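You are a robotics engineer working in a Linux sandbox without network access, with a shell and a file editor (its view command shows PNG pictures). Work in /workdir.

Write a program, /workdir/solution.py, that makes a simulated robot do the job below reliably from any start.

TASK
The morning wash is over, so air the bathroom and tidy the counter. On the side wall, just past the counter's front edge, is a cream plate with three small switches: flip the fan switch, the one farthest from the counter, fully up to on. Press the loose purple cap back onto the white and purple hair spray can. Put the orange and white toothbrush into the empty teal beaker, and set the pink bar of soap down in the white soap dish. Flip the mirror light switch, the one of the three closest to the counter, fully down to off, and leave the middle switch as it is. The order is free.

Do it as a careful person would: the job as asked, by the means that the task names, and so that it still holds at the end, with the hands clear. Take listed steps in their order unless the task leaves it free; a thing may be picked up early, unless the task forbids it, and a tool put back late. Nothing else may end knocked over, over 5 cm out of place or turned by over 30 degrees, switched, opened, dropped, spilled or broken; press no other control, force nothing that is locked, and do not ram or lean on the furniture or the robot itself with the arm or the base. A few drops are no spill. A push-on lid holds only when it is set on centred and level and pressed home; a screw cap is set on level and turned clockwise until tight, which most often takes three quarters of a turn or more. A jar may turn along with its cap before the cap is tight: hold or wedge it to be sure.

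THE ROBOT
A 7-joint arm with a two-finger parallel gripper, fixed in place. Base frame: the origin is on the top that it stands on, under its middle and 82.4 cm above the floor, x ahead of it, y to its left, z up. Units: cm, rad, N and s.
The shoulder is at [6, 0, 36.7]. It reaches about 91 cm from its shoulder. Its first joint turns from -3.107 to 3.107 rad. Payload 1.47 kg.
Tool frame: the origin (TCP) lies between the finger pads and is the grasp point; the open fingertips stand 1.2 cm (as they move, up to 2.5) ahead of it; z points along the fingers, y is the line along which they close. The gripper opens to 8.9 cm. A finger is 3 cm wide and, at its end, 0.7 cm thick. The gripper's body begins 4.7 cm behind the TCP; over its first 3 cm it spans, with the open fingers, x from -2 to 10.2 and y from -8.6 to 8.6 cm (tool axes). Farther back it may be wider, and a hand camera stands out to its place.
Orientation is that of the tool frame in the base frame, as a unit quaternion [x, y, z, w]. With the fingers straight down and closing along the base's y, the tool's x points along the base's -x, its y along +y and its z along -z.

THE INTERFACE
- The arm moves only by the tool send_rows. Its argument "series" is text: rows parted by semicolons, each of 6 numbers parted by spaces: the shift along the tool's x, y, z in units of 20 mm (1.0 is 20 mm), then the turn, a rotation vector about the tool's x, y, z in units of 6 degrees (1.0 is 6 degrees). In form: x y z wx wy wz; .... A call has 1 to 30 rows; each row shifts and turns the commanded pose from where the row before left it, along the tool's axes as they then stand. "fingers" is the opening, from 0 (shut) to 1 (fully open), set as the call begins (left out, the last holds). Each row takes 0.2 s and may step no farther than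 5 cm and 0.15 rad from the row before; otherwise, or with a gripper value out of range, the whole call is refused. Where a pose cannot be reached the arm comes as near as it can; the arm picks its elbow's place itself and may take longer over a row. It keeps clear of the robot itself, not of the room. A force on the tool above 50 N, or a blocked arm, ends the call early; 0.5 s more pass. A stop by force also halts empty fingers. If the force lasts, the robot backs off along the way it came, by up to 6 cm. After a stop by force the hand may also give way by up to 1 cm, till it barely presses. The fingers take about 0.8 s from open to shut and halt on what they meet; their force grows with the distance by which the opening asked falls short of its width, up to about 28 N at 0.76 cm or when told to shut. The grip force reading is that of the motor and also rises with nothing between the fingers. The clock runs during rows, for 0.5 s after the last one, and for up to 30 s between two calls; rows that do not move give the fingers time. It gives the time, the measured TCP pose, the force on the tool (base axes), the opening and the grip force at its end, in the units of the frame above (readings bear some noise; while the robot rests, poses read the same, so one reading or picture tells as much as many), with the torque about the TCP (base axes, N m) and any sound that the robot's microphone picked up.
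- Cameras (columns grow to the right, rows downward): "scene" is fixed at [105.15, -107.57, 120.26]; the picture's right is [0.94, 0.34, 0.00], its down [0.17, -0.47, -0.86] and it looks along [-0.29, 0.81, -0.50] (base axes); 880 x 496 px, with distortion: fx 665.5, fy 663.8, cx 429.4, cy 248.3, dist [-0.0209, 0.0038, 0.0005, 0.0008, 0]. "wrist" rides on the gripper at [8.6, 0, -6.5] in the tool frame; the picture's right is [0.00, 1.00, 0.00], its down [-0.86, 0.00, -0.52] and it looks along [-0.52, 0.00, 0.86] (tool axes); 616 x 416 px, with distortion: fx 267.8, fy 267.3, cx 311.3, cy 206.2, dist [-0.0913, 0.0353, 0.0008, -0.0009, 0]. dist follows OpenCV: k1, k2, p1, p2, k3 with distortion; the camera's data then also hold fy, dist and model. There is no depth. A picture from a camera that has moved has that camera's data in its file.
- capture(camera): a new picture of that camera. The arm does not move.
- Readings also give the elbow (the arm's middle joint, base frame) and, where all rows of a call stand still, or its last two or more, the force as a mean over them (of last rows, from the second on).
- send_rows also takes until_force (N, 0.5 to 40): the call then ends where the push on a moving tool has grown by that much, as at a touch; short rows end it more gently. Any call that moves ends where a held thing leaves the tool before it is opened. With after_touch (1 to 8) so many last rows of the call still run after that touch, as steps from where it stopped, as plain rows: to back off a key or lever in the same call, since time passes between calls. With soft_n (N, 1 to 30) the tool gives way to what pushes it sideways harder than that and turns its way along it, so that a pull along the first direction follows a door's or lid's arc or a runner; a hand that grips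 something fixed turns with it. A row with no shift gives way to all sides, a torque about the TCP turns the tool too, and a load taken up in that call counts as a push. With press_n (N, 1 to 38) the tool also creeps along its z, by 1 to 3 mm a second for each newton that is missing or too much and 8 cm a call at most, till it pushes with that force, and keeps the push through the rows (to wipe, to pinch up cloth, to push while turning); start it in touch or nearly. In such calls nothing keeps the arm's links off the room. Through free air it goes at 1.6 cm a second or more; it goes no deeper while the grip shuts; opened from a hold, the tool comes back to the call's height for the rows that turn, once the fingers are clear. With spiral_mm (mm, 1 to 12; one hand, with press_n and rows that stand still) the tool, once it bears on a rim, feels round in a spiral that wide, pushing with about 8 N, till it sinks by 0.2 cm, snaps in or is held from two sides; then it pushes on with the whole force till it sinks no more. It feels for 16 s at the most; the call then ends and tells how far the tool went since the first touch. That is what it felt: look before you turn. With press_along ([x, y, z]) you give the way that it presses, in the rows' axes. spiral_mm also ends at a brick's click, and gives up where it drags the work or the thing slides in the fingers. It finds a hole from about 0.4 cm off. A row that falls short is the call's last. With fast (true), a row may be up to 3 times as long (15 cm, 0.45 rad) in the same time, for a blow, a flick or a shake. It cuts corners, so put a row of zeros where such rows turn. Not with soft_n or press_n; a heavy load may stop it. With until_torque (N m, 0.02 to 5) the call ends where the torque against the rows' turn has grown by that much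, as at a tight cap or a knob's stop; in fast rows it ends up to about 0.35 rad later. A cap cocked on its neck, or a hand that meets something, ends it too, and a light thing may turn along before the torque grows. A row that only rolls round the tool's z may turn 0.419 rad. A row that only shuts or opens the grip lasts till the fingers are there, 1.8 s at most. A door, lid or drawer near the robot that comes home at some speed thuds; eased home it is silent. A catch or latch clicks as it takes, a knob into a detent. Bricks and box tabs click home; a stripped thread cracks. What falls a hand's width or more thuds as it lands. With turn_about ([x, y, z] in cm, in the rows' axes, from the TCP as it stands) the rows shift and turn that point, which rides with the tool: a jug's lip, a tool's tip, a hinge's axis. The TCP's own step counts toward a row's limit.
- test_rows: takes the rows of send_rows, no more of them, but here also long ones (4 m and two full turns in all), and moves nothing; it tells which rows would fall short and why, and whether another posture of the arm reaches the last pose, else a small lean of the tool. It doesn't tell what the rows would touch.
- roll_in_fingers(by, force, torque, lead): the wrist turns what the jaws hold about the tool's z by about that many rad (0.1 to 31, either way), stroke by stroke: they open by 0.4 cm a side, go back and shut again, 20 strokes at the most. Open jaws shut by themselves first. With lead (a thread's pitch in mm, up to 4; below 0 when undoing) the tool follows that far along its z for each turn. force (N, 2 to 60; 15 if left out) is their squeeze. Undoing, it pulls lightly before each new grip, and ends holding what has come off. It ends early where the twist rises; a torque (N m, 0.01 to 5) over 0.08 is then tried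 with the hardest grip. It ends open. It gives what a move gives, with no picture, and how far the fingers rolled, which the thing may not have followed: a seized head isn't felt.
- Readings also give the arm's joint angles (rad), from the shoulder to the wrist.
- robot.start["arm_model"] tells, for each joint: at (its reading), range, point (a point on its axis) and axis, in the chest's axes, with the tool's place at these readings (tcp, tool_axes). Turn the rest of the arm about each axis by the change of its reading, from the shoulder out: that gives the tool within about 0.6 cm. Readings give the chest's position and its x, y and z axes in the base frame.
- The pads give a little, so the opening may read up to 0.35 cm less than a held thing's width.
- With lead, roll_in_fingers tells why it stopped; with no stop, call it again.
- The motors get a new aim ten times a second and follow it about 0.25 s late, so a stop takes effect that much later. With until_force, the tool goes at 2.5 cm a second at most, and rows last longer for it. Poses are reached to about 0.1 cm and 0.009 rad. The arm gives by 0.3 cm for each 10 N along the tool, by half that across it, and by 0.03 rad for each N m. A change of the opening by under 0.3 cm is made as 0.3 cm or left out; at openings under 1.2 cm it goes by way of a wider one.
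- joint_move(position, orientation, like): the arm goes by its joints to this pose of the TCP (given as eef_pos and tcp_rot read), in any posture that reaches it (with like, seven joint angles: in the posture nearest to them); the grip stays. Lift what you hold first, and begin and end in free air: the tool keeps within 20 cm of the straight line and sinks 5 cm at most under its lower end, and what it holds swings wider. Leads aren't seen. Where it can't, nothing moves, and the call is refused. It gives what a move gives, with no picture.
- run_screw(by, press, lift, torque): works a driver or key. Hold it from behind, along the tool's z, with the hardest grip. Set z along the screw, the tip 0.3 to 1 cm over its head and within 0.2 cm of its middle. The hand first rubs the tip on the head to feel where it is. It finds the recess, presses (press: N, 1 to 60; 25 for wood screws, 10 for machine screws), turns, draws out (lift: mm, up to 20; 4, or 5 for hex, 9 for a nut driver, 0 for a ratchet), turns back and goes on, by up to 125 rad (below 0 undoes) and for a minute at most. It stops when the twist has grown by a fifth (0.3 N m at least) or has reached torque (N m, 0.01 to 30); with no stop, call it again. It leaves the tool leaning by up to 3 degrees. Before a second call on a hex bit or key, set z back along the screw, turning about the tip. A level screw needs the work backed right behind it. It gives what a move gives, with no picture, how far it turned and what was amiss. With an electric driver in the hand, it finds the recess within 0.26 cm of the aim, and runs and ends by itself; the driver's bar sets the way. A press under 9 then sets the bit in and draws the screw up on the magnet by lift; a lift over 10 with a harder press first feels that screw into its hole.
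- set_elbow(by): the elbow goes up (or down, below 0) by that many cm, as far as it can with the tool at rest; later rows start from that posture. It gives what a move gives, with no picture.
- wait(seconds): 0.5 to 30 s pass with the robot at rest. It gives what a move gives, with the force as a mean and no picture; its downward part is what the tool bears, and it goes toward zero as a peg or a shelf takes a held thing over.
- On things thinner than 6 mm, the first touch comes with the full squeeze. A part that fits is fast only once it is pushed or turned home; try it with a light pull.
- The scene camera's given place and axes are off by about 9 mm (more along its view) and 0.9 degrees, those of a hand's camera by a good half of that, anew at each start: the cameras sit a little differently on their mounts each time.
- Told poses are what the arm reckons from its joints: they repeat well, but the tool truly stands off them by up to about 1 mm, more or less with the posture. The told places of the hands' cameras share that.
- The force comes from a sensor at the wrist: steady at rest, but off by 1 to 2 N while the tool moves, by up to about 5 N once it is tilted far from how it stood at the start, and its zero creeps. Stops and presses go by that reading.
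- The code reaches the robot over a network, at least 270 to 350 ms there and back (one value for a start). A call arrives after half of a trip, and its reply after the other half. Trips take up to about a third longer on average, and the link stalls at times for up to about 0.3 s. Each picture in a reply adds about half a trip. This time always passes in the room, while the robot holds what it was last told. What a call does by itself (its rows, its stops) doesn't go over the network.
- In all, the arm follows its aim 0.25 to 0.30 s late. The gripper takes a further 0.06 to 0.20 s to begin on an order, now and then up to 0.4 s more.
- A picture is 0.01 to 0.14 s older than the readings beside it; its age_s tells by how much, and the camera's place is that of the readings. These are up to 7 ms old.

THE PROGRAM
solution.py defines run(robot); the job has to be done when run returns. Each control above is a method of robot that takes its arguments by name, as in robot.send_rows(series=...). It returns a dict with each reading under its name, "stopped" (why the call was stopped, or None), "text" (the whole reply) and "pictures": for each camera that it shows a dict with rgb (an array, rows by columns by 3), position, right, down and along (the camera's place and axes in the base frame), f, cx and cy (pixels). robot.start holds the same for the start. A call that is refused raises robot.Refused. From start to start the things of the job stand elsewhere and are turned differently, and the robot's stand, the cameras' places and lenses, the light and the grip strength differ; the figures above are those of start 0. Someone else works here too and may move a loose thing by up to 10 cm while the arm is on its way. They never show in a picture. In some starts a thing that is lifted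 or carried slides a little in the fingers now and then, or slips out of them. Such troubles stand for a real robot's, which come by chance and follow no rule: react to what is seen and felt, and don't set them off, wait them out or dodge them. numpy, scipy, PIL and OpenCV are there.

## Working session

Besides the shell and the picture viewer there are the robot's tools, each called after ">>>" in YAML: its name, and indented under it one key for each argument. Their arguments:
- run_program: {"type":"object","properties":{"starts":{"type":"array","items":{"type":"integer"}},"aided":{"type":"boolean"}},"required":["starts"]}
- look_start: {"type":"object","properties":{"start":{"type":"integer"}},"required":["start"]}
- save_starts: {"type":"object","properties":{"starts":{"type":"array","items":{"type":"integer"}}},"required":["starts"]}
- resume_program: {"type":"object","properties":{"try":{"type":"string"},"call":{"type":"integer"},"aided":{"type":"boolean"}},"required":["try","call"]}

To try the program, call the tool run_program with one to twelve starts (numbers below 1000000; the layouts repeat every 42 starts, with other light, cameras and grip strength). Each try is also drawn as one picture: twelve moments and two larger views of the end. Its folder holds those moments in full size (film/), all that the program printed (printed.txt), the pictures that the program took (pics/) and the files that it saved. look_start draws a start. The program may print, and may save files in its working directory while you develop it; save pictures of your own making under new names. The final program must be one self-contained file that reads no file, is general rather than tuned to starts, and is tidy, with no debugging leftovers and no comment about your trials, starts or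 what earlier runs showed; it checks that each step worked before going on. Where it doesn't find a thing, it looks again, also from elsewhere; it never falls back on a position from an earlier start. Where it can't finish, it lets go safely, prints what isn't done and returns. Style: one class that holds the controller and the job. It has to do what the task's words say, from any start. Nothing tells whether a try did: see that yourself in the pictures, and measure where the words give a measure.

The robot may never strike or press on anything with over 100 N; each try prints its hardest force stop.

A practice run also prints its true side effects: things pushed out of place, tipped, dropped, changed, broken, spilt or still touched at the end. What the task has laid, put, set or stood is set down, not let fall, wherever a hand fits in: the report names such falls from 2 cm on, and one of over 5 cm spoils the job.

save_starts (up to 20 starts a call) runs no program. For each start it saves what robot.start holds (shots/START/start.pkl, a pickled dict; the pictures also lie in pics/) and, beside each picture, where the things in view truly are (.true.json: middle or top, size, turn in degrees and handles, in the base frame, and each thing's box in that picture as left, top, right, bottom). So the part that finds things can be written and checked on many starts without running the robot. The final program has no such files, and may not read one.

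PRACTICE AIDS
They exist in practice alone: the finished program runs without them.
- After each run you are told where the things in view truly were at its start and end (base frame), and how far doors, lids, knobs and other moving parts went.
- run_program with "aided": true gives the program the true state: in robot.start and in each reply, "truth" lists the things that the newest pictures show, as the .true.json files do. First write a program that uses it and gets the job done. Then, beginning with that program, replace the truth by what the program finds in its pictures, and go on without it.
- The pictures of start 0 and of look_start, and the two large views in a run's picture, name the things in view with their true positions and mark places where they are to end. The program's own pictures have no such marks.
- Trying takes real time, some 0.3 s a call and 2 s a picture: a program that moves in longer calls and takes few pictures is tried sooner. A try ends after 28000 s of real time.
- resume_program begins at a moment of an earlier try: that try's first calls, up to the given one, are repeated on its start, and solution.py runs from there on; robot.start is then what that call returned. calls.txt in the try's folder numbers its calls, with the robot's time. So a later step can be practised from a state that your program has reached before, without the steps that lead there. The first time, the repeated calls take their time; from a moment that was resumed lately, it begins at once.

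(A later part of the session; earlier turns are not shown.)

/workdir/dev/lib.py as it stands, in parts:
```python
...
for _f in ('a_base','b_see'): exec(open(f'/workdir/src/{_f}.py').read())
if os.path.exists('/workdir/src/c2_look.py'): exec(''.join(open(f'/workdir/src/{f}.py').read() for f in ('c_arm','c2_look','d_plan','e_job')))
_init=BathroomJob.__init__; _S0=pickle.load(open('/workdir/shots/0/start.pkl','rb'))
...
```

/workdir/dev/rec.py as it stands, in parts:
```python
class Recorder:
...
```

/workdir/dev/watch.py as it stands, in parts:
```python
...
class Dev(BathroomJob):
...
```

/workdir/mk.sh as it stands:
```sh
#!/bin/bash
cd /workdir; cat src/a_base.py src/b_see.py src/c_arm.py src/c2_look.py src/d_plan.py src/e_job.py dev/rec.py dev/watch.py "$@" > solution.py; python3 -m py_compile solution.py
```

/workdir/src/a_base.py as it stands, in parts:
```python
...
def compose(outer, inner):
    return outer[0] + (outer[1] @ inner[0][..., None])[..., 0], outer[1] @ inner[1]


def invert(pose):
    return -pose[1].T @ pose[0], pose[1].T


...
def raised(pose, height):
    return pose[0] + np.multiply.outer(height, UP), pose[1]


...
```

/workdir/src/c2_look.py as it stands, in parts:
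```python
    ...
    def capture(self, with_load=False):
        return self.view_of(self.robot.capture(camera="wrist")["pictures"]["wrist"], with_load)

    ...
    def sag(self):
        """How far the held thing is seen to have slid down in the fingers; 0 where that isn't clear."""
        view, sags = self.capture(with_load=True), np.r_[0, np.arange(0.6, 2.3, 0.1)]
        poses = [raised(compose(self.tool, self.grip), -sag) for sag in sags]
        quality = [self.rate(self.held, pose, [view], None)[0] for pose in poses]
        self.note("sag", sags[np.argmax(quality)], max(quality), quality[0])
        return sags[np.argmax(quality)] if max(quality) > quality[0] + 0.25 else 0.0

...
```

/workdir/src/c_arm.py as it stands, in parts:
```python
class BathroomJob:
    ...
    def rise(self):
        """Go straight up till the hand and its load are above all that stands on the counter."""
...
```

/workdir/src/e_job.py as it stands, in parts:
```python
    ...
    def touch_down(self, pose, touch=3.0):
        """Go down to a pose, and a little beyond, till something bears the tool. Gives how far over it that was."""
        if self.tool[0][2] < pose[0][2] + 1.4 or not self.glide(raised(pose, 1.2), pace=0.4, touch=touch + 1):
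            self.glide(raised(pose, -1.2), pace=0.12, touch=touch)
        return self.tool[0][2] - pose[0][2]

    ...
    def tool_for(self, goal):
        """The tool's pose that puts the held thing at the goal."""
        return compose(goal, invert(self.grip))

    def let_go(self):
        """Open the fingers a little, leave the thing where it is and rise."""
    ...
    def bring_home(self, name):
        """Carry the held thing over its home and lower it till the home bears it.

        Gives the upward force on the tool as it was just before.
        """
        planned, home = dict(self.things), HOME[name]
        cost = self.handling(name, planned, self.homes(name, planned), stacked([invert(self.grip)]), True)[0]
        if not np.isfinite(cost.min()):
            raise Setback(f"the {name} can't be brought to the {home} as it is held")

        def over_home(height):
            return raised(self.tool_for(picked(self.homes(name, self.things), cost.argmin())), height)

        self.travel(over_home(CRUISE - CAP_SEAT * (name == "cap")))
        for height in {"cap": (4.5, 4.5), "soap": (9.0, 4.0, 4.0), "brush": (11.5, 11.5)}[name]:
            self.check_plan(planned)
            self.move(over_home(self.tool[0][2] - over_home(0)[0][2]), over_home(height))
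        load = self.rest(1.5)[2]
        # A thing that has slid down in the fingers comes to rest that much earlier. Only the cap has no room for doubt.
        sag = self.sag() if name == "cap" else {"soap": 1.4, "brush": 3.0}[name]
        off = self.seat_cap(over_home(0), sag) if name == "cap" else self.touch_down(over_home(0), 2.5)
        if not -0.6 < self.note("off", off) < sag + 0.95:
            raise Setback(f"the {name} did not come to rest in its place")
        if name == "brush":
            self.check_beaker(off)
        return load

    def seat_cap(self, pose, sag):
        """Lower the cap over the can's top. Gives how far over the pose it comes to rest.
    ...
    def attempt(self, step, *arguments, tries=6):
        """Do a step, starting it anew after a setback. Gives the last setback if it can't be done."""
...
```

```bash
cd /workdir && grep -h " off " runs/05[0-8]_*/notes.txt runs/06[01]*/notes.txt | awk '{print $3}' | sort -n | awk '{a[NR]=$1} END{print NR,a[1],a[int(NR*.05)],a[int(NR*.5)],a[int(NR*.9)],a[int(NR*.95)],a[NR]}'; sed -n 44,116p src/e_job.py; cat dev/inject3.py
```

```text
174 -0.27 -0.05 0.08 0.17 0.27 1.74
        del self.things[name]
        self.grip = np.where([1, 0, 1], compose(invert(self.tool), start)[0], invert(hold)[0]), hold[1].T

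    def tool_for(self, goal):
        """The tool's pose that puts the held thing at the goal."""
        return compose(goal, invert(self.grip))

    def let_go(self):
        """Open the fingers a little, leave the thing where it is and rise."""
        name, self.held = self.held, None
        self.things[name] = compose(self.tool, self.grip)
        self.set_gap(RELEASE_GAP[name])
        if name == "brush" and self.things[name][1][2, 0] > 0.7:
            p, R = self.tool
            self.glide((p - 4.5 * R[:, 2] + 2 * UP, R), pace=0.5, touch=6)
        self.rise()

    def leave_in_dish(self, load):
        """Let the soap go in the dish, whose sloping walls leave the fingers little room to open.

        load is the upward force on the tool as it carried the soap. Unless that grows, the soap or the dish clings
        to the fingers: then they go back down, shut, and open a little higher.
        """
        down, self.held = self.tool, None
        self.things["soap"] = compose(down, self.grip)
        self.set_gap(RELEASE_GAP["soap"])
        for height in (0.7, 1.2):
            self.glide(raised(self.tool, 1.6), pace=0.3)
            if self.note("relief", self.rest(1.5)[2] - load) > 0.15:
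                break
            self.touch_down(down)
            self.set_gap(0)
            self.glide(raised(down, height), pace=0.2)
            self.set_gap(RELEASE_GAP["soap"] + 0.15)
        self.rise()

    def set_down(self, goal):
        """Carry the held thing to a pose on the bare counter and leave it there."""
        planned = dict(self.things)
        self.travel(raised(self.tool_for(goal), CRUISE))
        for height in (9.0, 3.0):
            self.check_plan(planned)
            self.move(raised(self.tool_for(goal), height))
        if self.note("down", self.touch_down(self.tool_for(goal))) > 2.5:
            raise Setback(f"the {self.held} met something over the counter")
        self.let_go()

    def free_hand(self):
        """Lay whatever the hand holds on a free spot of the counter."""
        if self.held:
            spots = self.free_spots(self.held, any_way_up=self.held == "cap")
            cost = self.handling(self.held, self.things, spots, stacked([invert(self.grip)]))[0]
            cost -= 30 * spots[1][:, 2, 2]
            if not np.isfinite(cost).any():
                raise Setback(f"there is no spot to lay the {self.held} down")
            self.set_down(picked(spots, cost.argmin()))

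    # ---- The moves that a plan is made of ----

    def lay_down(self, name, start, hold, goal):
        self.take(name, start, hold)
        self.set_down(goal)

    def slide(self, name, start, hold, goal):
        self.take(name, start, hold)
        self.origins.setdefault(name, start[0])
        self.move(raised(self.tool, 0.5), raised(self.tool_for(goal), 0.5), pace=0.3, touch=10)
        self.touch_down(self.tool_for(goal))
        self.let_go()

    def push(self, name, start, hold, goal):
        self.set_gap(0)
        pose, shift = compose(self.come_down(name, start, hold), hold), goal[0] - start[0]

# practice only: put the soap under the stand's overhang first
TAB=[([22.7, 7.4], (14.9, 13.5, 82)), ([24.5, 14.6], (15.5, 11.1, 68)), ([19.7, -2.9], (16, 4.4, 105)), ([1.8, -19.9], (-2, -16, 116)), ([20.4, 5.7], (16.3, 11.4, 19)), ([25.7, 13.1], (16.4, 12.9, 4)), ([19.6, 21.0], (16.6, 12.9, -50)), ([22.9, -8.6], (18.2, -5.8, -96)), ([16.1, 19.4], (16.4, 12.2, -27)), ([18.1, 19.7], (15, 14.5, 164)), ([20.4, 7.1], (16.2, 8, 100))]
class Inj(Dev):
    def run(s):
        s.attempt(s.survey,tries=2)
        p=s.things['soap'][0][:2]; d,c=min((np.linalg.norm(p-a),c) for a,c in TAB)
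        if d<.5:
            target=(np.array([c[0],c[1],0.]),spin(2,np.radians(c[2])))
            def inject():
                s.find_missing(); keep=s.things['soap']; s.things['soap']=target
                do,_,_,hold,out=s.plan('soap'); s.things['soap']=keep; s.note('INJ',do.__name__,out[0],hold[0])
                for _ in range(3):
                    pick,starts=s.picking('soap',s.things); holds,avoid=s.holds('soap'); outs=s.alike('soap',out)
                    cost=(pick+avoid)[:,None]+s.handling('soap',s.things,outs,holds)
                    if np.isfinite(cost.min()): break
                    m,n,*how=s.plan('soap'); m(n,*how); s.find(n)
                h,i=np.unravel_index(cost.argmin(),cost.shape)
                s.lay_down('soap',picked(starts,h),picked(holds,h),picked(outs,i)); s.find('soap')
                s.drag('soap',s.nearest_alike('soap',s.things['soap'],out[1]),hold,target)
                s.forget('soap',target[0]); s.note('INJ done')
            print('inject',c,s.attempt(inject,tries=2))
        print(s.attempt(s.put_away,'soap'))
def run(robot):
    j=Inj(Recorder(robot))
    try: j.run()
    finally: pickle.dump(j.log,open('log.pkl','wb'))
```

```bash
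cd /workdir && python3 - <<'E'
import re
def sub(f,a,b):
    s=open(f).read(); assert s.count(a)==1,(f,a,s.count(a)); open(f,'w').write(s.replace(a,b))
sub('src/c2_look.py','''"""How far the held thing is seen to have slid down in the fingers; 0 where that isn't clear."""
        view, sags = self.capture(with_load=True), np.r_[0, np.arange(0.6, 2.3, 0.1)]''','''"""How far the held thing is seen to have slid down (below 0: up) in the fingers; 0 where that isn't clear."""
        view, sags = self.capture(with_load=True), np.r_[0, np.arange(0.6, 2.3, 0.1), -np.arange(0.5, 1.5, 0.1)]''')
sub('src/e_job.py','''        off = self.seat_cap(over_home(0), sag) if name == "cap" else self.touch_down(over_home(0), 2.5)
''','''        seat, sag = over_home(min(sag, 0)), max(sag, 0)
        off = self.seat_cap(seat, sag) if name == "cap" else self.touch_down(seat, 2.5)
''')
sub('src/e_job.py','''    def let_go(self):
        """Open the fingers a little, leave the thing where it is and rise."""
        name, self.held = self.held, None
        self.things[name] = compose(self.tool, self.grip)
''','''    def let_go(self, pose=None):
        """Open the fingers a little, leave the thing where it is, or in the pose that it is known to have, and rise."""
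        name, self.held = self.held, None
        self.things[name] = pose or compose(self.tool, self.grip)
''')
sub('src/e_job.py','''met something over the counter")
        self.let_go()''','''met something over the counter")
        self.let_go(goal)''')
sub('src/e_job.py','''        self.touch_down(self.tool_for(goal))
        self.let_go()''','''        self.touch_down(self.tool_for(goal))
        self.let_go(goal)''')
E
cat > solution.py <<'E'
import numpy as np
from scipy.spatial.transform import Rotation
np.set_printoptions(precision=2,suppress=True)
def show(robot):
    r=robot.wait(seconds=0.5)
    c=robot.capture(camera='wrist')
    p=np.array(r['eef_pos']); R=Rotation.from_quat(r['tcp_rot']).as_matrix()
    print('tcp',p,'gap',r['opening'],'F',r['ft_force'])
    for t in c['truth']:
        if t['name'] in('lid','tooth beaker') and np.linalg.norm(np.array(t['centre'])-p)<30: print('  ',t['name'],t['centre'],'tilt',t['tilt'],'in tool',R.T@(np.array(t['centre'])-p))
    return R
def run(robot):
    R=show(robot)
    robot.send_rows(series='0 0 0 0 0 0',fingers=0); show(robot)
    up=lambda d:' '.join('%.4f'%v for v in R[2]*d/2)+' 0 0 0'
    robot.send_rows(series='; '.join([up(.5)]*6),until_force=15); show(robot)
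    for i in range(4): robot.send_rows(series='; '.join([up(1.4)]*2)); show(robot)
E
```

```text
(no output)
```

>>> resume_program:
  try: "063_start224"
  call: 174
  aided: true

```text
start 224: the program ran to its end; ended at 361 s after 20 calls; force stops 0; side effects: hair spray/cap is still touched; picture: runs/066_start224/film.png
truly, at the start (base frame, cm): fan switch middle [92.0, 40.2, 32.0], turned to -26.0 degrees (shut -26.0, open 26.0); hair spray can middle [44.0, 36.3, 7.7], turned -69.0 degrees; toothbrush middle [62.3, 50.7, 0.8], turned -145.0 degrees; tooth beaker middle [46.9, 52.2, 5.0], turned -64.0 degrees; bar of soap middle [14.1, 23.0, 1.5], turned 24.0 degrees; soap dish middle [32.5, 38.2, 1.2], turned 45.0 degrees; mirror light switch middle [85.5, 46.7, 33.2], turned to 26.0 degrees (shut -26.0, open 26.0)
truly, at the end (base frame, cm): fan switch middle [92.0, 40.2, 33.2], turned to 25.9 degrees (shut -26.0, open 26.0); hair spray can middle [44.0, 36.3, 7.7], turned -69.0 degrees; toothbrush middle [62.3, 50.7, 0.8], turned -145.0 degrees; tooth beaker middle [46.9, 52.2, 5.0], turned -64.0 degrees; bar of soap middle [32.6, 38.3, 2.4], turned 45.0 degrees; soap dish middle [32.5, 38.2, 1.2], turned 45.0 degrees; mirror light switch middle [85.5, 46.7, 32.0], turned to -26.0 degrees (shut -26.0, open 26.0); lid middle [50.9, 62.2, 16.3], turned 44.0 degrees; hair dryer plug middle [50.9, 79.2, 19.6], turned -45.0 degrees; hair dryer cord middle [31.5, 71.8, 1.8]; hairbrush middle [24.0, 44.6, 2.0], turned 49.0 degrees; top right drawer middle [44.6, 55.8, -15.2], slid to 0.0 (shut 0.0, open 42.0); hair dryer middle [11.3, 56.0, 2.6], turned -9.0 degrees; toothbrush head middle [17.9, 86.8, 20.4], turned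 45.0 degrees; electric toothbrush middle [17.7, 87.0, 9.5], turned 45.0 degrees; hair dryer switch middle [10.1, 59.0, 2.3], slid to -0.0 (shut 0.0, open 3.0)
truly, parts that move: fan switch turns from -26 (shut) to 26 (open) degrees: -26 at the start, -26 to 26 on the way, 25.9 at the end; mirror light switch turns from -26 (shut) to 26 (open) degrees: 26 at the start, -26 to 26 on the way, -26 at the end; hair dryer switch slides from 0 (shut) to 30 (open) mm: -0 at the start, -0 to -0 on the way, -0 at the end; ceiling light switch turns from -26 (shut) to 26 (open) degrees: 26 at the start, 26 to 26 on the way, 26 at the end; right cupboard door turns from 0 (shut) to 105 (open) degrees: 0 at the start, 0 to 0 on the way, 0 at the end; top right drawer slides from 0 (shut) to 420 (open) mm: 0 at the start, 0 to 0 on the way, 0 at the end; middle right drawer slides from 0 (shut) to 420 (open) mm: 0 at the start, 0 to 0 on the way, 0 at the end
tcp [50.99 62.16  4.74] gap 6.4 F [-0.2, 0.7, 0.9]
   tooth beaker [46.9, 52.2, 5.0] tilt 0 in tool [-8.15  6.59 -2.47]
   lid [50.9, 62.2, 2.1] tilt 0 in tool [-0.74 -0.08  2.53]
tcp [50.99 62.17  4.77] gap 4.55 F [-0.1, 0.5, 1.0]
   tooth beaker [46.9, 52.2, 5.0] tilt 0 in tool [-8.16  6.6  -2.44]
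   lid [51.0, 62.1, 2.1] tilt 0 in tool [-0.72  0.07  2.57]
tcp [50.99 62.2   7.71] gap 4.55 F [-0.3, 0.7, 0.4]
   tooth beaker [46.9, 52.2, 5.0] tilt 0 in tool [-8.94  6.63  0.39]
   lid [51.0, 62.1, 5.1] tilt 0 in tool [-0.72  0.09  2.51]
tcp [51.02 62.15 10.53] gap 4.55 F [0.0, 0.7, 0.8]
   tooth beaker [46.9, 52.2, 5.0] tilt 0 in tool [-9.68  6.57  3.11]
   lid [51.0, 62.1, 7.9] tilt 0 in tool [-0.73  0.03  2.53]
tcp [50.98 62.2  13.33] gap 4.55 F [-0.1, 0.6, 0.7]
   tooth beaker [46.9, 52.2, 5.0] tilt 0 in tool [-10.4    6.63   5.82]
   lid [51.0, 62.2, 10.7] tilt 0 in tool [-0.67  0.01  2.54]
tcp [50.98 62.18 16.09] gap 4.55 F [-0.4, 0.5, 0.6]
   tooth beaker [46.9, 52.2, 5.0] tilt 0 in tool [-11.11   6.62   8.49]
   lid [51.0, 62.1, 13.5] tilt 0 in tool [-0.7   0.08  2.49]
tcp [50.93 62.17 18.9 ] gap 4.55 F [-0.2, 0.6, 0.5]
   tooth beaker [46.9, 52.2, 5.0] tilt 0 in tool [-11.8    6.63  11.21]
   lid [50.9, 62.2, 16.3] tilt 0 in tool [-0.69 -0.04  2.51]
```

```bash
cd /workdir && printf 'def run(robot):\n    r=robot.wait(seconds=0.5); print(r["eef_pos"],r["opening"],r.get("sound"),robot.start["text"][:600])\n' > solution.py
```

```text
(no output)
```

>>> resume_program:
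  try: "063_start224"
  call: 180
  aided: true

```text
start 224: the program ran to its end; ended at 352 s after 1 calls; force stops 0; side effects: hair spray/cap is still touched; picture: runs/067_start224/film.png
truly, at the start (base frame, cm): fan switch middle [92.0, 40.2, 32.0], turned to -26.0 degrees (shut -26.0, open 26.0); hair spray can middle [44.0, 36.3, 7.7], turned -69.0 degrees; toothbrush middle [62.3, 50.7, 0.8], turned -145.0 degrees; tooth beaker middle [46.9, 52.2, 5.0], turned -64.0 degrees; bar of soap middle [14.1, 23.0, 1.5], turned 24.0 degrees; soap dish middle [32.5, 38.2, 1.2], turned 45.0 degrees; mirror light switch middle [85.5, 46.7, 33.2], turned to 26.0 degrees (shut -26.0, open 26.0)
truly, at the end (base frame, cm): fan switch middle [92.0, 40.2, 33.2], turned to 25.9 degrees (shut -26.0, open 26.0); hair spray can middle [44.0, 36.3, 7.7], turned -69.0 degrees; toothbrush middle [62.3, 50.7, 0.8], turned -145.0 degrees; tooth beaker middle [46.9, 52.2, 5.0], turned -64.0 degrees; bar of soap middle [32.6, 38.3, 2.4], turned 45.0 degrees; soap dish middle [32.5, 38.2, 1.2], turned 45.0 degrees; mirror light switch middle [85.5, 46.7, 32.0], turned to -26.0 degrees (shut -26.0, open 26.0); lid middle [50.9, 62.2, 21.2], turned 44.0 degrees; hair dryer plug middle [50.9, 79.2, 19.6], turned -45.0 degrees; hair dryer cord middle [31.5, 71.8, 1.8]; hairbrush middle [24.0, 44.6, 2.0], turned 49.0 degrees; toothbrush charger cord middle [30.0, 90.5, 7.4]; top right drawer middle [44.6, 55.8, -15.2], slid to 0.0 (shut 0.0, open 42.0); hair dryer middle [11.3, 56.0, 2.6], turned -9.0 degrees; toothbrush head middle [17.9, 86.8, 20.4], turned 45.0 degrees; ceiling light switch middle [88.7, 43.4, 33.2], turned to 26.0 degrees (shut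 -26.0, open 26.0)
truly, parts that move: fan switch turns from -26 (shut) to 26 (open) degrees: -26 at the start, -26 to 25.9 on the way, 25.9 at the end; mirror light switch turns from -26 (shut) to 26 (open) degrees: 26 at the start, -26 to 26 on the way, -26 at the end; top right drawer slides from 0 (shut) to 420 (open) mm: 0 at the start, 0 to 0 on the way, 0 at the end; middle right drawer slides from 0 (shut) to 420 (open) mm: 0 at the start, 0 to 0 on the way, 0 at the end; ceiling light switch turns from -26 (shut) to 26 (open) degrees: 26 at the start, 26 to 26 on the way, 26 at the end
[50.94, 62.2, 23.79] 4.55 None clock: 350.1
eef_pos: [50.94, 62.2, 23.79]
tcp_rot: [0.958, 0.256, 0.127, -0.034]
ft_force: [-0.2, 0.6, 0.7]
mean force: [-0.1, 0.57, 0.76]
wrist_torque: [-0.11, 0.0, -0.05]
opening: 4.55
gripper_force: 26.6
joint angles: [0.974, 1.093, 0.007, 0.689, -0.136, 1.124, 0.497]
elbow: [21.99, 23.48, 45.5]
chest position: [0.0, 0.01, 36.7]
chest axes: [[1.0, 0.0, 0.0], [0.0, 1.0, 0.0], [0.0, 0.0, 1.0]]
```

```bash
cd /workdir && cat > dev/inject4.py <<'E'

# practice only: believe the cap to hang lower than it does at the first grip
class Inj(Dev):
    first=True
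    def take(s,name,start,hold):
        Dev.take(s,name,start,hold)
        if name=='cap' and s.first:
            s.first=False; d=(0.75,1.0,0.62,1.3)[int(abs(start[0][0])*10)%4]; print('inject',d)
            s.grip=compose(invert(s.tool),raised(compose(s.tool,s.grip),-d))
    def run(s):
        s.attempt(s.survey,tries=2); print(s.attempt(s.put_away,'cap'))
def run(robot):
    j=Inj(Recorder(robot))
    try: j.run()
    finally: pickle.dump(j.log,open('log.pkl','wb'))
E
./mk.sh dev/inject4.py
```

```text
(no output)
```

>>> run_program:
  starts: [1000,1003,1006,1009,1012,1015]
  aided: true

```text
start 1000: the program ran to its end; ended at 276 s after 154 calls; force stops 0; side effects: none; picture: runs/068_start1000/film.png
truly, at the start (base frame, cm): fan switch middle [92.0, 40.2, 32.0], turned to -26.0 degrees (shut -26.0, open 26.0); hair spray can middle [66.3, 55.2, 7.7], turned 134.0 degrees; toothbrush middle [42.8, 33.9, 0.8], turned 33.0 degrees; tooth beaker middle [46.0, 52.4, 5.0], turned -124.0 degrees; bar of soap middle [23.2, 17.2, 1.5], turned -104.0 degrees; soap dish middle [32.5, 38.2, 1.2], turned 45.0 degrees; mirror light switch middle [85.5, 46.7, 33.2], turned to 26.0 degrees (shut -26.0, open 26.0)
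truly, at the end (base frame, cm): fan switch middle [92.0, 40.2, 32.0], turned to -26.0 degrees (shut -26.0, open 26.0); hair spray can middle [66.0, 54.9, 7.7], turned 134.0 degrees; toothbrush middle [42.8, 33.9, 0.8], turned 33.0 degrees; tooth beaker middle [46.0, 52.4, 5.0], turned -124.0 degrees; bar of soap middle [23.2, 17.2, 1.5], turned -104.0 degrees; soap dish middle [32.5, 38.2, 1.2], turned 45.0 degrees; mirror light switch middle [85.5, 46.7, 33.2], turned to 26.0 degrees (shut -26.0, open 26.0); lid middle [66.0, 54.9, 14.4], turned 52.0 degrees; hair dryer plug middle [50.9, 79.2, 19.6], turned -45.0 degrees; ceiling light switch middle [88.7, 43.4, 33.2], turned to 26.0 degrees (shut -26.0, open 26.0); hair dryer cord middle [31.5, 71.8, 1.8]; hairbrush middle [24.0, 44.6, 2.0], turned 49.0 degrees; top right drawer middle [44.6, 55.8, -15.2], slid to 0.0 (shut 0.0, open 42.0)
truly, parts that move: fan switch turns from -26 (shut) to 26 (open) degrees: -26 at the start, -26 to -26 on the way, -26 at the end; mirror light switch turns from -26 (shut) to 26 (open) degrees: 26 at the start, 26 to 26 on the way, 26 at the end; hair dryer switch slides from 0 (shut) to 30 (open) mm: -0 at the start, -0 to -0 on the way, -0 at the end; ceiling light switch turns from -26 (shut) to 26 (open) degrees: 26 at the start, 26 to 26 on the way, 26 at the end; top right drawer slides from 0 (shut) to 420 (open) mm: 0 at the start, 0 to 0 on the way, 0 at the end; middle right drawer slides from 0 (shut) to 420 (open) mm: 0 at the start, 0 to 0 on the way, 0 at the end; right cupboard door turns from 0 (shut) to 105 (open) degrees: 0 at the start, 0 to 0 on the way, 0 at the end
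inject 1.0
None

start 1003: the program ran to its end; ended at 269 s after 152 calls; force stops 0; side effects: none; picture: runs/068_start1003/film.png
truly, at the start (base frame, cm): fan switch middle [92.0, 40.2, 32.0], turned to -26.0 degrees (shut -26.0, open 26.0); hair spray can middle [63.6, 58.5, 7.7], turned 8.0 degrees; toothbrush middle [65.1, 45.3, 0.8], turned -132.0 degrees; tooth beaker middle [43.3, 56.0, 5.0], turned 104.0 degrees; bar of soap middle [24.5, 14.6, 1.5], turned 72.0 degrees; soap dish middle [32.5, 38.2, 1.2], turned 45.0 degrees; mirror light switch middle [85.5, 46.7, 33.2], turned to 26.0 degrees (shut -26.0, open 26.0)
truly, at the end (base frame, cm): fan switch middle [92.0, 40.2, 32.0], turned to -26.0 degrees (shut -26.0, open 26.0); hair spray can middle [63.6, 58.4, 7.7], turned 8.0 degrees; toothbrush middle [65.1, 45.3, 0.8], turned -132.0 degrees; tooth beaker middle [43.3, 56.0, 5.0], turned 104.0 degrees; bar of soap middle [24.5, 14.6, 1.5], turned 72.0 degrees; soap dish middle [32.5, 38.2, 1.2], turned 45.0 degrees; mirror light switch middle [85.5, 46.7, 33.2], turned to 26.0 degrees (shut -26.0, open 26.0); lid middle [63.6, 58.4, 14.4], turned 23.0 degrees; ceiling light switch middle [88.7, 43.4, 33.2], turned to 26.0 degrees (shut -26.0, open 26.0); hair dryer cord middle [31.5, 71.8, 1.8]; top right drawer middle [44.6, 55.8, -15.2], slid to 0.0 (shut 0.0, open 42.0); hairbrush middle [24.0, 44.6, 2.0], turned 49.0 degrees
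truly, parts that move: fan switch turns from -26 (shut) to 26 (open) degrees: -26 at the start, -26 to -26 on the way, -26 at the end; mirror light switch turns from -26 (shut) to 26 (open) degrees: 26 at the start, 26 to 26 on the way, 26 at the end; hair dryer switch slides from 0 (shut) to 30 (open) mm: -0 at the start, -0 to -0 on the way, -0 at the end; ceiling light switch turns from -26 (shut) to 26 (open) degrees: 26 at the start, 26 to 26 on the way, 26 at the end; top right drawer slides from 0 (shut) to 420 (open) mm: 0 at the start, 0 to 0 on the way, 0 at the end; middle right drawer slides from 0 (shut) to 420 (open) mm: 0 at the start, 0 to 0 on the way, 0 at the end
inject 1.0
None

start 1006: the program ran to its end; ended at 270 s after 149 calls; force stops 0; side effects: none; picture: runs/068_start1006/film.png
truly, at the start (base frame, cm): fan switch middle [92.0, 40.2, 32.0], turned to -26.0 degrees (shut -26.0, open 26.0); hair spray can middle [67.0, 56.8, 7.7], turned 9.0 degrees; toothbrush middle [59.9, 43.6, 0.8], turned -145.0 degrees; tooth beaker middle [42.7, 57.3, 5.0], turned 71.0 degrees; bar of soap middle [13.9, 24.2, 1.5], turned -5.0 degrees; soap dish middle [40.5, 32.2, 1.2], turned 170.0 degrees; mirror light switch middle [85.5, 46.7, 33.2], turned to 26.0 degrees (shut -26.0, open 26.0)
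truly, at the end (base frame, cm): fan switch middle [92.0, 40.2, 32.0], turned to -26.0 degrees (shut -26.0, open 26.0); hair spray can middle [67.2, 56.7, 7.7], turned 9.0 degrees; toothbrush middle [59.9, 43.6, 0.8], turned -145.0 degrees; tooth beaker middle [42.7, 57.3, 5.0], turned 71.0 degrees; bar of soap middle [13.9, 24.2, 1.5], turned -5.0 degrees; soap dish middle [40.5, 32.2, 1.2], turned 170.0 degrees; mirror light switch middle [85.5, 46.7, 33.2], turned to 26.0 degrees (shut -26.0, open 26.0); lid middle [67.2, 56.7, 14.4], turned 15.0 degrees; hair dryer plug middle [50.9, 79.2, 19.6], turned -45.0 degrees; ceiling light switch middle [88.7, 43.4, 33.2], turned to 26.0 degrees (shut -26.0, open 26.0); hair dryer cord middle [31.5, 71.8, 1.8]; top right drawer middle [44.6, 55.8, -15.2], slid to 0.0 (shut 0.0, open 42.0); hairbrush middle [24.0, 44.6, 2.0], turned 49.0 degrees
truly, parts that move: fan switch turns from -26 (shut) to 26 (open) degrees: -26 at the start, -26 to -26 on the way, -26 at the end; mirror light switch turns from -26 (shut) to 26 (open) degrees: 26 at the start, 26 to 26 on the way, 26 at the end; ceiling light switch turns from -26 (shut) to 26 (open) degrees: 26 at the start, 26 to 26 on the way, 26 at the end; top right drawer slides from 0 (shut) to 420 (open) mm: 0 at the start, 0 to 0 on the way, 0 at the end; middle right drawer slides from 0 (shut) to 420 (open) mm: 0 at the start, 0 to 0 on the way, 0 at the end; hair dryer switch slides from 0 (shut) to 30 (open) mm: -0 at the start, -0 to -0 on the way, -0 at the end
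inject 1.0
None

start 1009: the program ran to its end; ended at 267 s after 151 calls; force stops 0; side effects: none; picture: runs/068_start1009/film.png
truly, at the start (base frame, cm): fan switch middle [93.4, -36.6, 32.0], turned to -26.0 degrees (shut -26.0, open 26.0); hair spray can middle [86.5, -6.4, 7.7], turned -20.0 degrees; toothbrush middle [64.5, -4.3, 0.8], turned -88.0 degrees; tooth beaker middle [70.9, 4.4, 5.0], turned 1.0 degrees; bar of soap middle [45.7, -1.9, 1.5], turned 77.0 degrees; soap dish middle [30.0, -2.7, 1.2], turned 23.0 degrees; mirror light switch middle [93.4, -27.4, 33.2], turned to 26.0 degrees (shut -26.0, open 26.0)
truly, at the end (base frame, cm): fan switch middle [93.4, -36.6, 32.0], turned to -26.0 degrees (shut -26.0, open 26.0); hair spray can middle [86.5, -6.6, 7.7], turned -20.0 degrees; toothbrush middle [64.5, -4.3, 0.8], turned -88.0 degrees; tooth beaker middle [70.9, 4.4, 5.0], turned 1.0 degrees; bar of soap middle [45.7, -1.9, 1.5], turned 77.0 degrees; soap dish middle [30.0, -2.7, 1.2], turned 23.0 degrees; mirror light switch middle [93.4, -27.4, 33.2], turned to 26.0 degrees (shut -26.0, open 26.0); lid middle [86.5, -6.6, 14.4], turned 10.0 degrees; ceiling light switch middle [93.4, -32.0, 33.2], turned to 26.0 degrees (shut -26.0, open 26.0); hair dryer cord middle [73.0, 28.5, 1.8]; top right drawer middle [70.9, 7.9, -15.2], slid to 0.0 (shut 0.0, open 42.0); hairbrush middle [48.5, 14.6, 2.0], turned 4.0 degrees
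truly, parts that move: fan switch turns from -26 (shut) to 26 (open) degrees: -26 at the start, -26 to -26 on the way, -26 at the end; mirror light switch turns from -26 (shut) to 26 (open) degrees: 26 at the start, 26 to 26 on the way, 26 at the end; hair dryer switch slides from 0 (shut) to 30 (open) mm: -0 at the start, -0 to -0 on the way, -0 at the end; ceiling light switch turns from -26 (shut) to 26 (open) degrees: 26 at the start, 26 to 26 on the way, 26 at the end; top right drawer slides from 0 (shut) to 420 (open) mm: 0 at the start, 0 to 0 on the way, 0 at the end; middle right drawer slides from 0 (shut) to 420 (open) mm: 0 at the start, 0 to 0 on the way, 0 at the end
inject 1.0
None

start 1012: the program ran to its end; ended at 148 s after 84 calls; force stops 0; side effects: none; picture: runs/068_start1012/film.png
truly, at the start (base frame, cm): fan switch middle [88.4, -36.6, 32.0], turned to -26.0 degrees (shut -26.0, open 26.0); hair spray can middle [82.3, 3.8, 7.7], turned 59.0 degrees; toothbrush middle [50.4, -7.1, 0.8], turned 165.0 degrees; tooth beaker middle [70.8, -7.5, 5.0], turned 128.0 degrees; bar of soap middle [22.7, 7.4, 1.5], turned 86.0 degrees; soap dish middle [34.7, -5.4, 1.2], turned 85.0 degrees; mirror light switch middle [88.4, -27.4, 33.2], turned to 26.0 degrees (shut -26.0, open 26.0)
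truly, at the end (base frame, cm): fan switch middle [88.4, -36.6, 32.0], turned to -26.0 degrees (shut -26.0, open 26.0); hair spray can middle [82.1, 3.3, 7.7], turned 60.0 degrees; toothbrush middle [50.4, -7.1, 0.8], turned 165.0 degrees; tooth beaker middle [70.8, -7.5, 5.0], turned 128.0 degrees; bar of soap middle [22.7, 7.4, 1.5], turned 86.0 degrees; soap dish middle [34.7, -5.4, 1.2], turned 85.0 degrees; mirror light switch middle [88.4, -27.4, 33.2], turned to 26.0 degrees (shut -26.0, open 26.0); lid middle [82.1, 3.3, 14.4], turned 26.0 degrees; ceiling light switch middle [88.4, -32.0, 33.2], turned to 26.0 degrees (shut -26.0, open 26.0); hair dryer cord middle [68.0, 28.5, 1.8]; hairbrush middle [43.5, 14.6, 2.0], turned 4.0 degrees; top right drawer middle [66.0, 7.9, -15.2], slid to 0.0 (shut 0.0, open 42.0)
truly, parts that move: fan switch turns from -26 (shut) to 26 (open) degrees: -26 at the start, -26 to -26 on the way, -26 at the end; mirror light switch turns from -26 (shut) to 26 (open) degrees: 26 at the start, 26 to 26 on the way, 26 at the end; hair dryer switch slides from 0 (shut) to 30 (open) mm: -0 at the start, -0 to -0 on the way, -0 at the end; ceiling light switch turns from -26 (shut) to 26 (open) degrees: 26 at the start, 26 to 26 on the way, 26 at the end; top right drawer slides from 0 (shut) to 420 (open) mm: 0 at the start, 0 to 0 on the way, 0 at the end; toothbrush button slides from 0 (shut) to 2 (open) mm: -0 at the start, -0 to -0 on the way, -0 at the end; middle right drawer slides from 0 (shut) to 420 (open) mm: 0 at the start, 0 to 0 on the way, 0 at the end
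inject 0.75
None

start 1015: the program ran to its end; ended at 151 s after 84 calls; force stops 0; side effects: none; picture: runs/068_start1015/film.png
truly, at the start (base frame, cm): fan switch middle [91.9, 40.2, 32.0], turned to -26.0 degrees (shut -26.0, open 26.0); hair spray can middle [61.2, 53.0, 7.7], turned 5.0 degrees; toothbrush middle [51.6, 40.3, 0.8], turned 45.0 degrees; tooth beaker middle [47.1, 49.4, 5.0], turned 116.0 degrees; bar of soap middle [40.9, 22.2, 1.5], turned -118.0 degrees; soap dish middle [19.7, 20.6, 1.2], turned 158.0 degrees; mirror light switch middle [85.4, 46.7, 33.2], turned to 26.0 degrees (shut -26.0, open 26.0)
truly, at the end (base frame, cm): fan switch middle [91.9, 40.2, 32.0], turned to -26.0 degrees (shut -26.0, open 26.0); hair spray can middle [61.4, 53.0, 7.7], turned 5.0 degrees; toothbrush middle [51.6, 40.3, 0.8], turned 45.0 degrees; tooth beaker middle [47.1, 49.4, 5.0], turned 116.0 degrees; bar of soap middle [40.9, 22.2, 1.5], turned -118.0 degrees; soap dish middle [19.7, 20.6, 1.2], turned 158.0 degrees; mirror light switch middle [85.4, 46.7, 33.2], turned to 26.0 degrees (shut -26.0, open 26.0); lid middle [61.4, 53.0, 14.4], turned 56.0 degrees; ceiling light switch middle [88.7, 43.4, 33.2], turned to 26.0 degrees (shut -26.0, open 26.0); hair dryer plug middle [50.9, 79.2, 19.6], turned -45.0 degrees; hairbrush middle [24.0, 44.6, 2.0], turned 49.0 degrees; top right drawer middle [44.6, 55.8, -15.2], slid to 0.0 (shut 0.0, open 42.0); hair dryer cord middle [31.5, 71.8, 1.8]
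truly, parts that move: fan switch turns from -26 (shut) to 26 (open) degrees: -26 at the start, -26 to -26 on the way, -26 at the end; mirror light switch turns from -26 (shut) to 26 (open) degrees: 26 at the start, 26 to 26 on the way, 26 at the end; ceiling light switch turns from -26 (shut) to 26 (open) degrees: 26 at the start, 26 to 26 on the way, 26 at the end; top right drawer slides from 0 (shut) to 420 (open) mm: 0 at the start, 0 to 0 on the way, 0 at the end; middle right drawer slides from 0 (shut) to 420 (open) mm: 0 at the start, 0 to 0 on the way, 0 at the end
inject 1.3
None
```

```bash
cd /workdir && for s in 1000 1003 1006 1009 1012 1015; do echo == $s; grep -E " sag | off | rim |again|SETBACK| down |T held" runs/068_start$s/notes.txt | cut -c1-110; done
```

```text
== 1000
107 T held cap [ 0.24  0.07 -1.23] 0.92
114 T held cap [ 0.17  0.08 -1.31] 0.94
130 down -1.21
226 T held cap [-0.09 -0.12  0.02] 0.84
231 T held cap [-0.09 -0.09 -0.05] 0.84
236 T held cap [-0.06 -0.05 -0.03] -0.33
236 sag 0.6 0.78 0.6
248 off 0.11
== 1003
108 T held cap [ 0.18  0.09 -0.99] -0.15
115 T held cap [ 0.11  0.05 -1.04] -0.13
130 down -0.99
220 T held cap [-0.18 -0.   -0.06] -0.17
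224 T held cap [-0.21  0.04 -0.06] -0.2
229 T held cap [-0.19  0.04 -0.06] -0.42
229 sag 0.0 1.01 1.01
241 off 0.08
== 1006
106 T held cap [ 0.22 -0.03 -0.93] -0.12
114 T held cap [ 0.2   0.01 -1.01] -0.16
129 down -1.01
220 T held cap [ 0.02 -0.   -0.02] -0.34
224 T held cap [-0.02  0.02 -0.03] -0.42
230 T held cap [-0.02  0.02 -0.02] -0.24
230 sag 0.0 0.96 0.96
241 off 0.09
== 1009
106 T held cap [ 0.12 -0.02 -1.05] 0.64
113 T held cap [ 0.12  0.08 -0.98] -0.13
129 down -0.98
218 T held cap [-0.08  0.07  0.02] -0.27
223 T held cap [-0.08  0.03 -0.07] 0.53
228 T held cap [-0.09  0.02  0.  ] -0.27
228 sag 0.0 1.0 1.0
239 off 0.16
== 1012
100 T held cap [ 0.09  0.04 -0.77] 0.79
104 T held cap [ 0.08  0.02 -0.79] 0.85
110 T held cap [ 0.08  0.02 -0.8 ] -0.38
110 sag -0.9 0.96 0.33
121 off 0.27
== 1015
101 T held cap [ 0.45  0.09 -1.25] -0.31
105 T held cap [ 0.46 -0.   -1.23] -0.32
111 T held cap [ 0.55  0.1  -1.24] -0.49
111 sag -1.2 0.79 0.38
123 off 0.01
```

```bash
cd /workdir && python3 dev/strip.py solution.py && diff old/solution_063.py solution.py; cp solution.py old/solution_069.py; cp -r src old/src_069
```

```text
1537 lines; long: []
816,817c816,817
<         """How far the held thing is seen to have slid down in the fingers; 0 where that isn't clear."""
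<         view, sags = self.capture(with_load=True), np.r_[0, np.arange(0.6, 2.3, 0.1)]
---
>         """How far the held thing is seen to have slid down (below 0: up) in the fingers; 0 where that isn't clear."""
>         view, sags = self.capture(with_load=True), np.r_[0, np.arange(0.6, 2.3, 0.1), -np.arange(0.5, 1.5, 0.1)]
1226,1227c1226,1227
<     def let_go(self):
<         """Open the fingers a little, leave the thing where it is and rise."""
---
>     def let_go(self, pose=None):
>         """Open the fingers a little, leave the thing where it is, or in the pose that it is known to have, and rise."""
1229c1229
<         self.things[name] = compose(self.tool, self.grip)
---
>         self.things[name] = pose or compose(self.tool, self.grip)
1264c1264
<         self.let_go()
---
>         self.let_go(goal)
1287c1287
<         self.let_go()
---
>         self.let_go(goal)
1369c1369,1370
<         off = self.seat_cap(over_home(0), sag) if name == "cap" else self.touch_down(over_home(0), 2.5)
---
>         seat, sag = over_home(min(sag, 0)), max(sag, 0)
>         off = self.seat_cap(seat, sag) if name == "cap" else self.touch_down(seat, 2.5)
```

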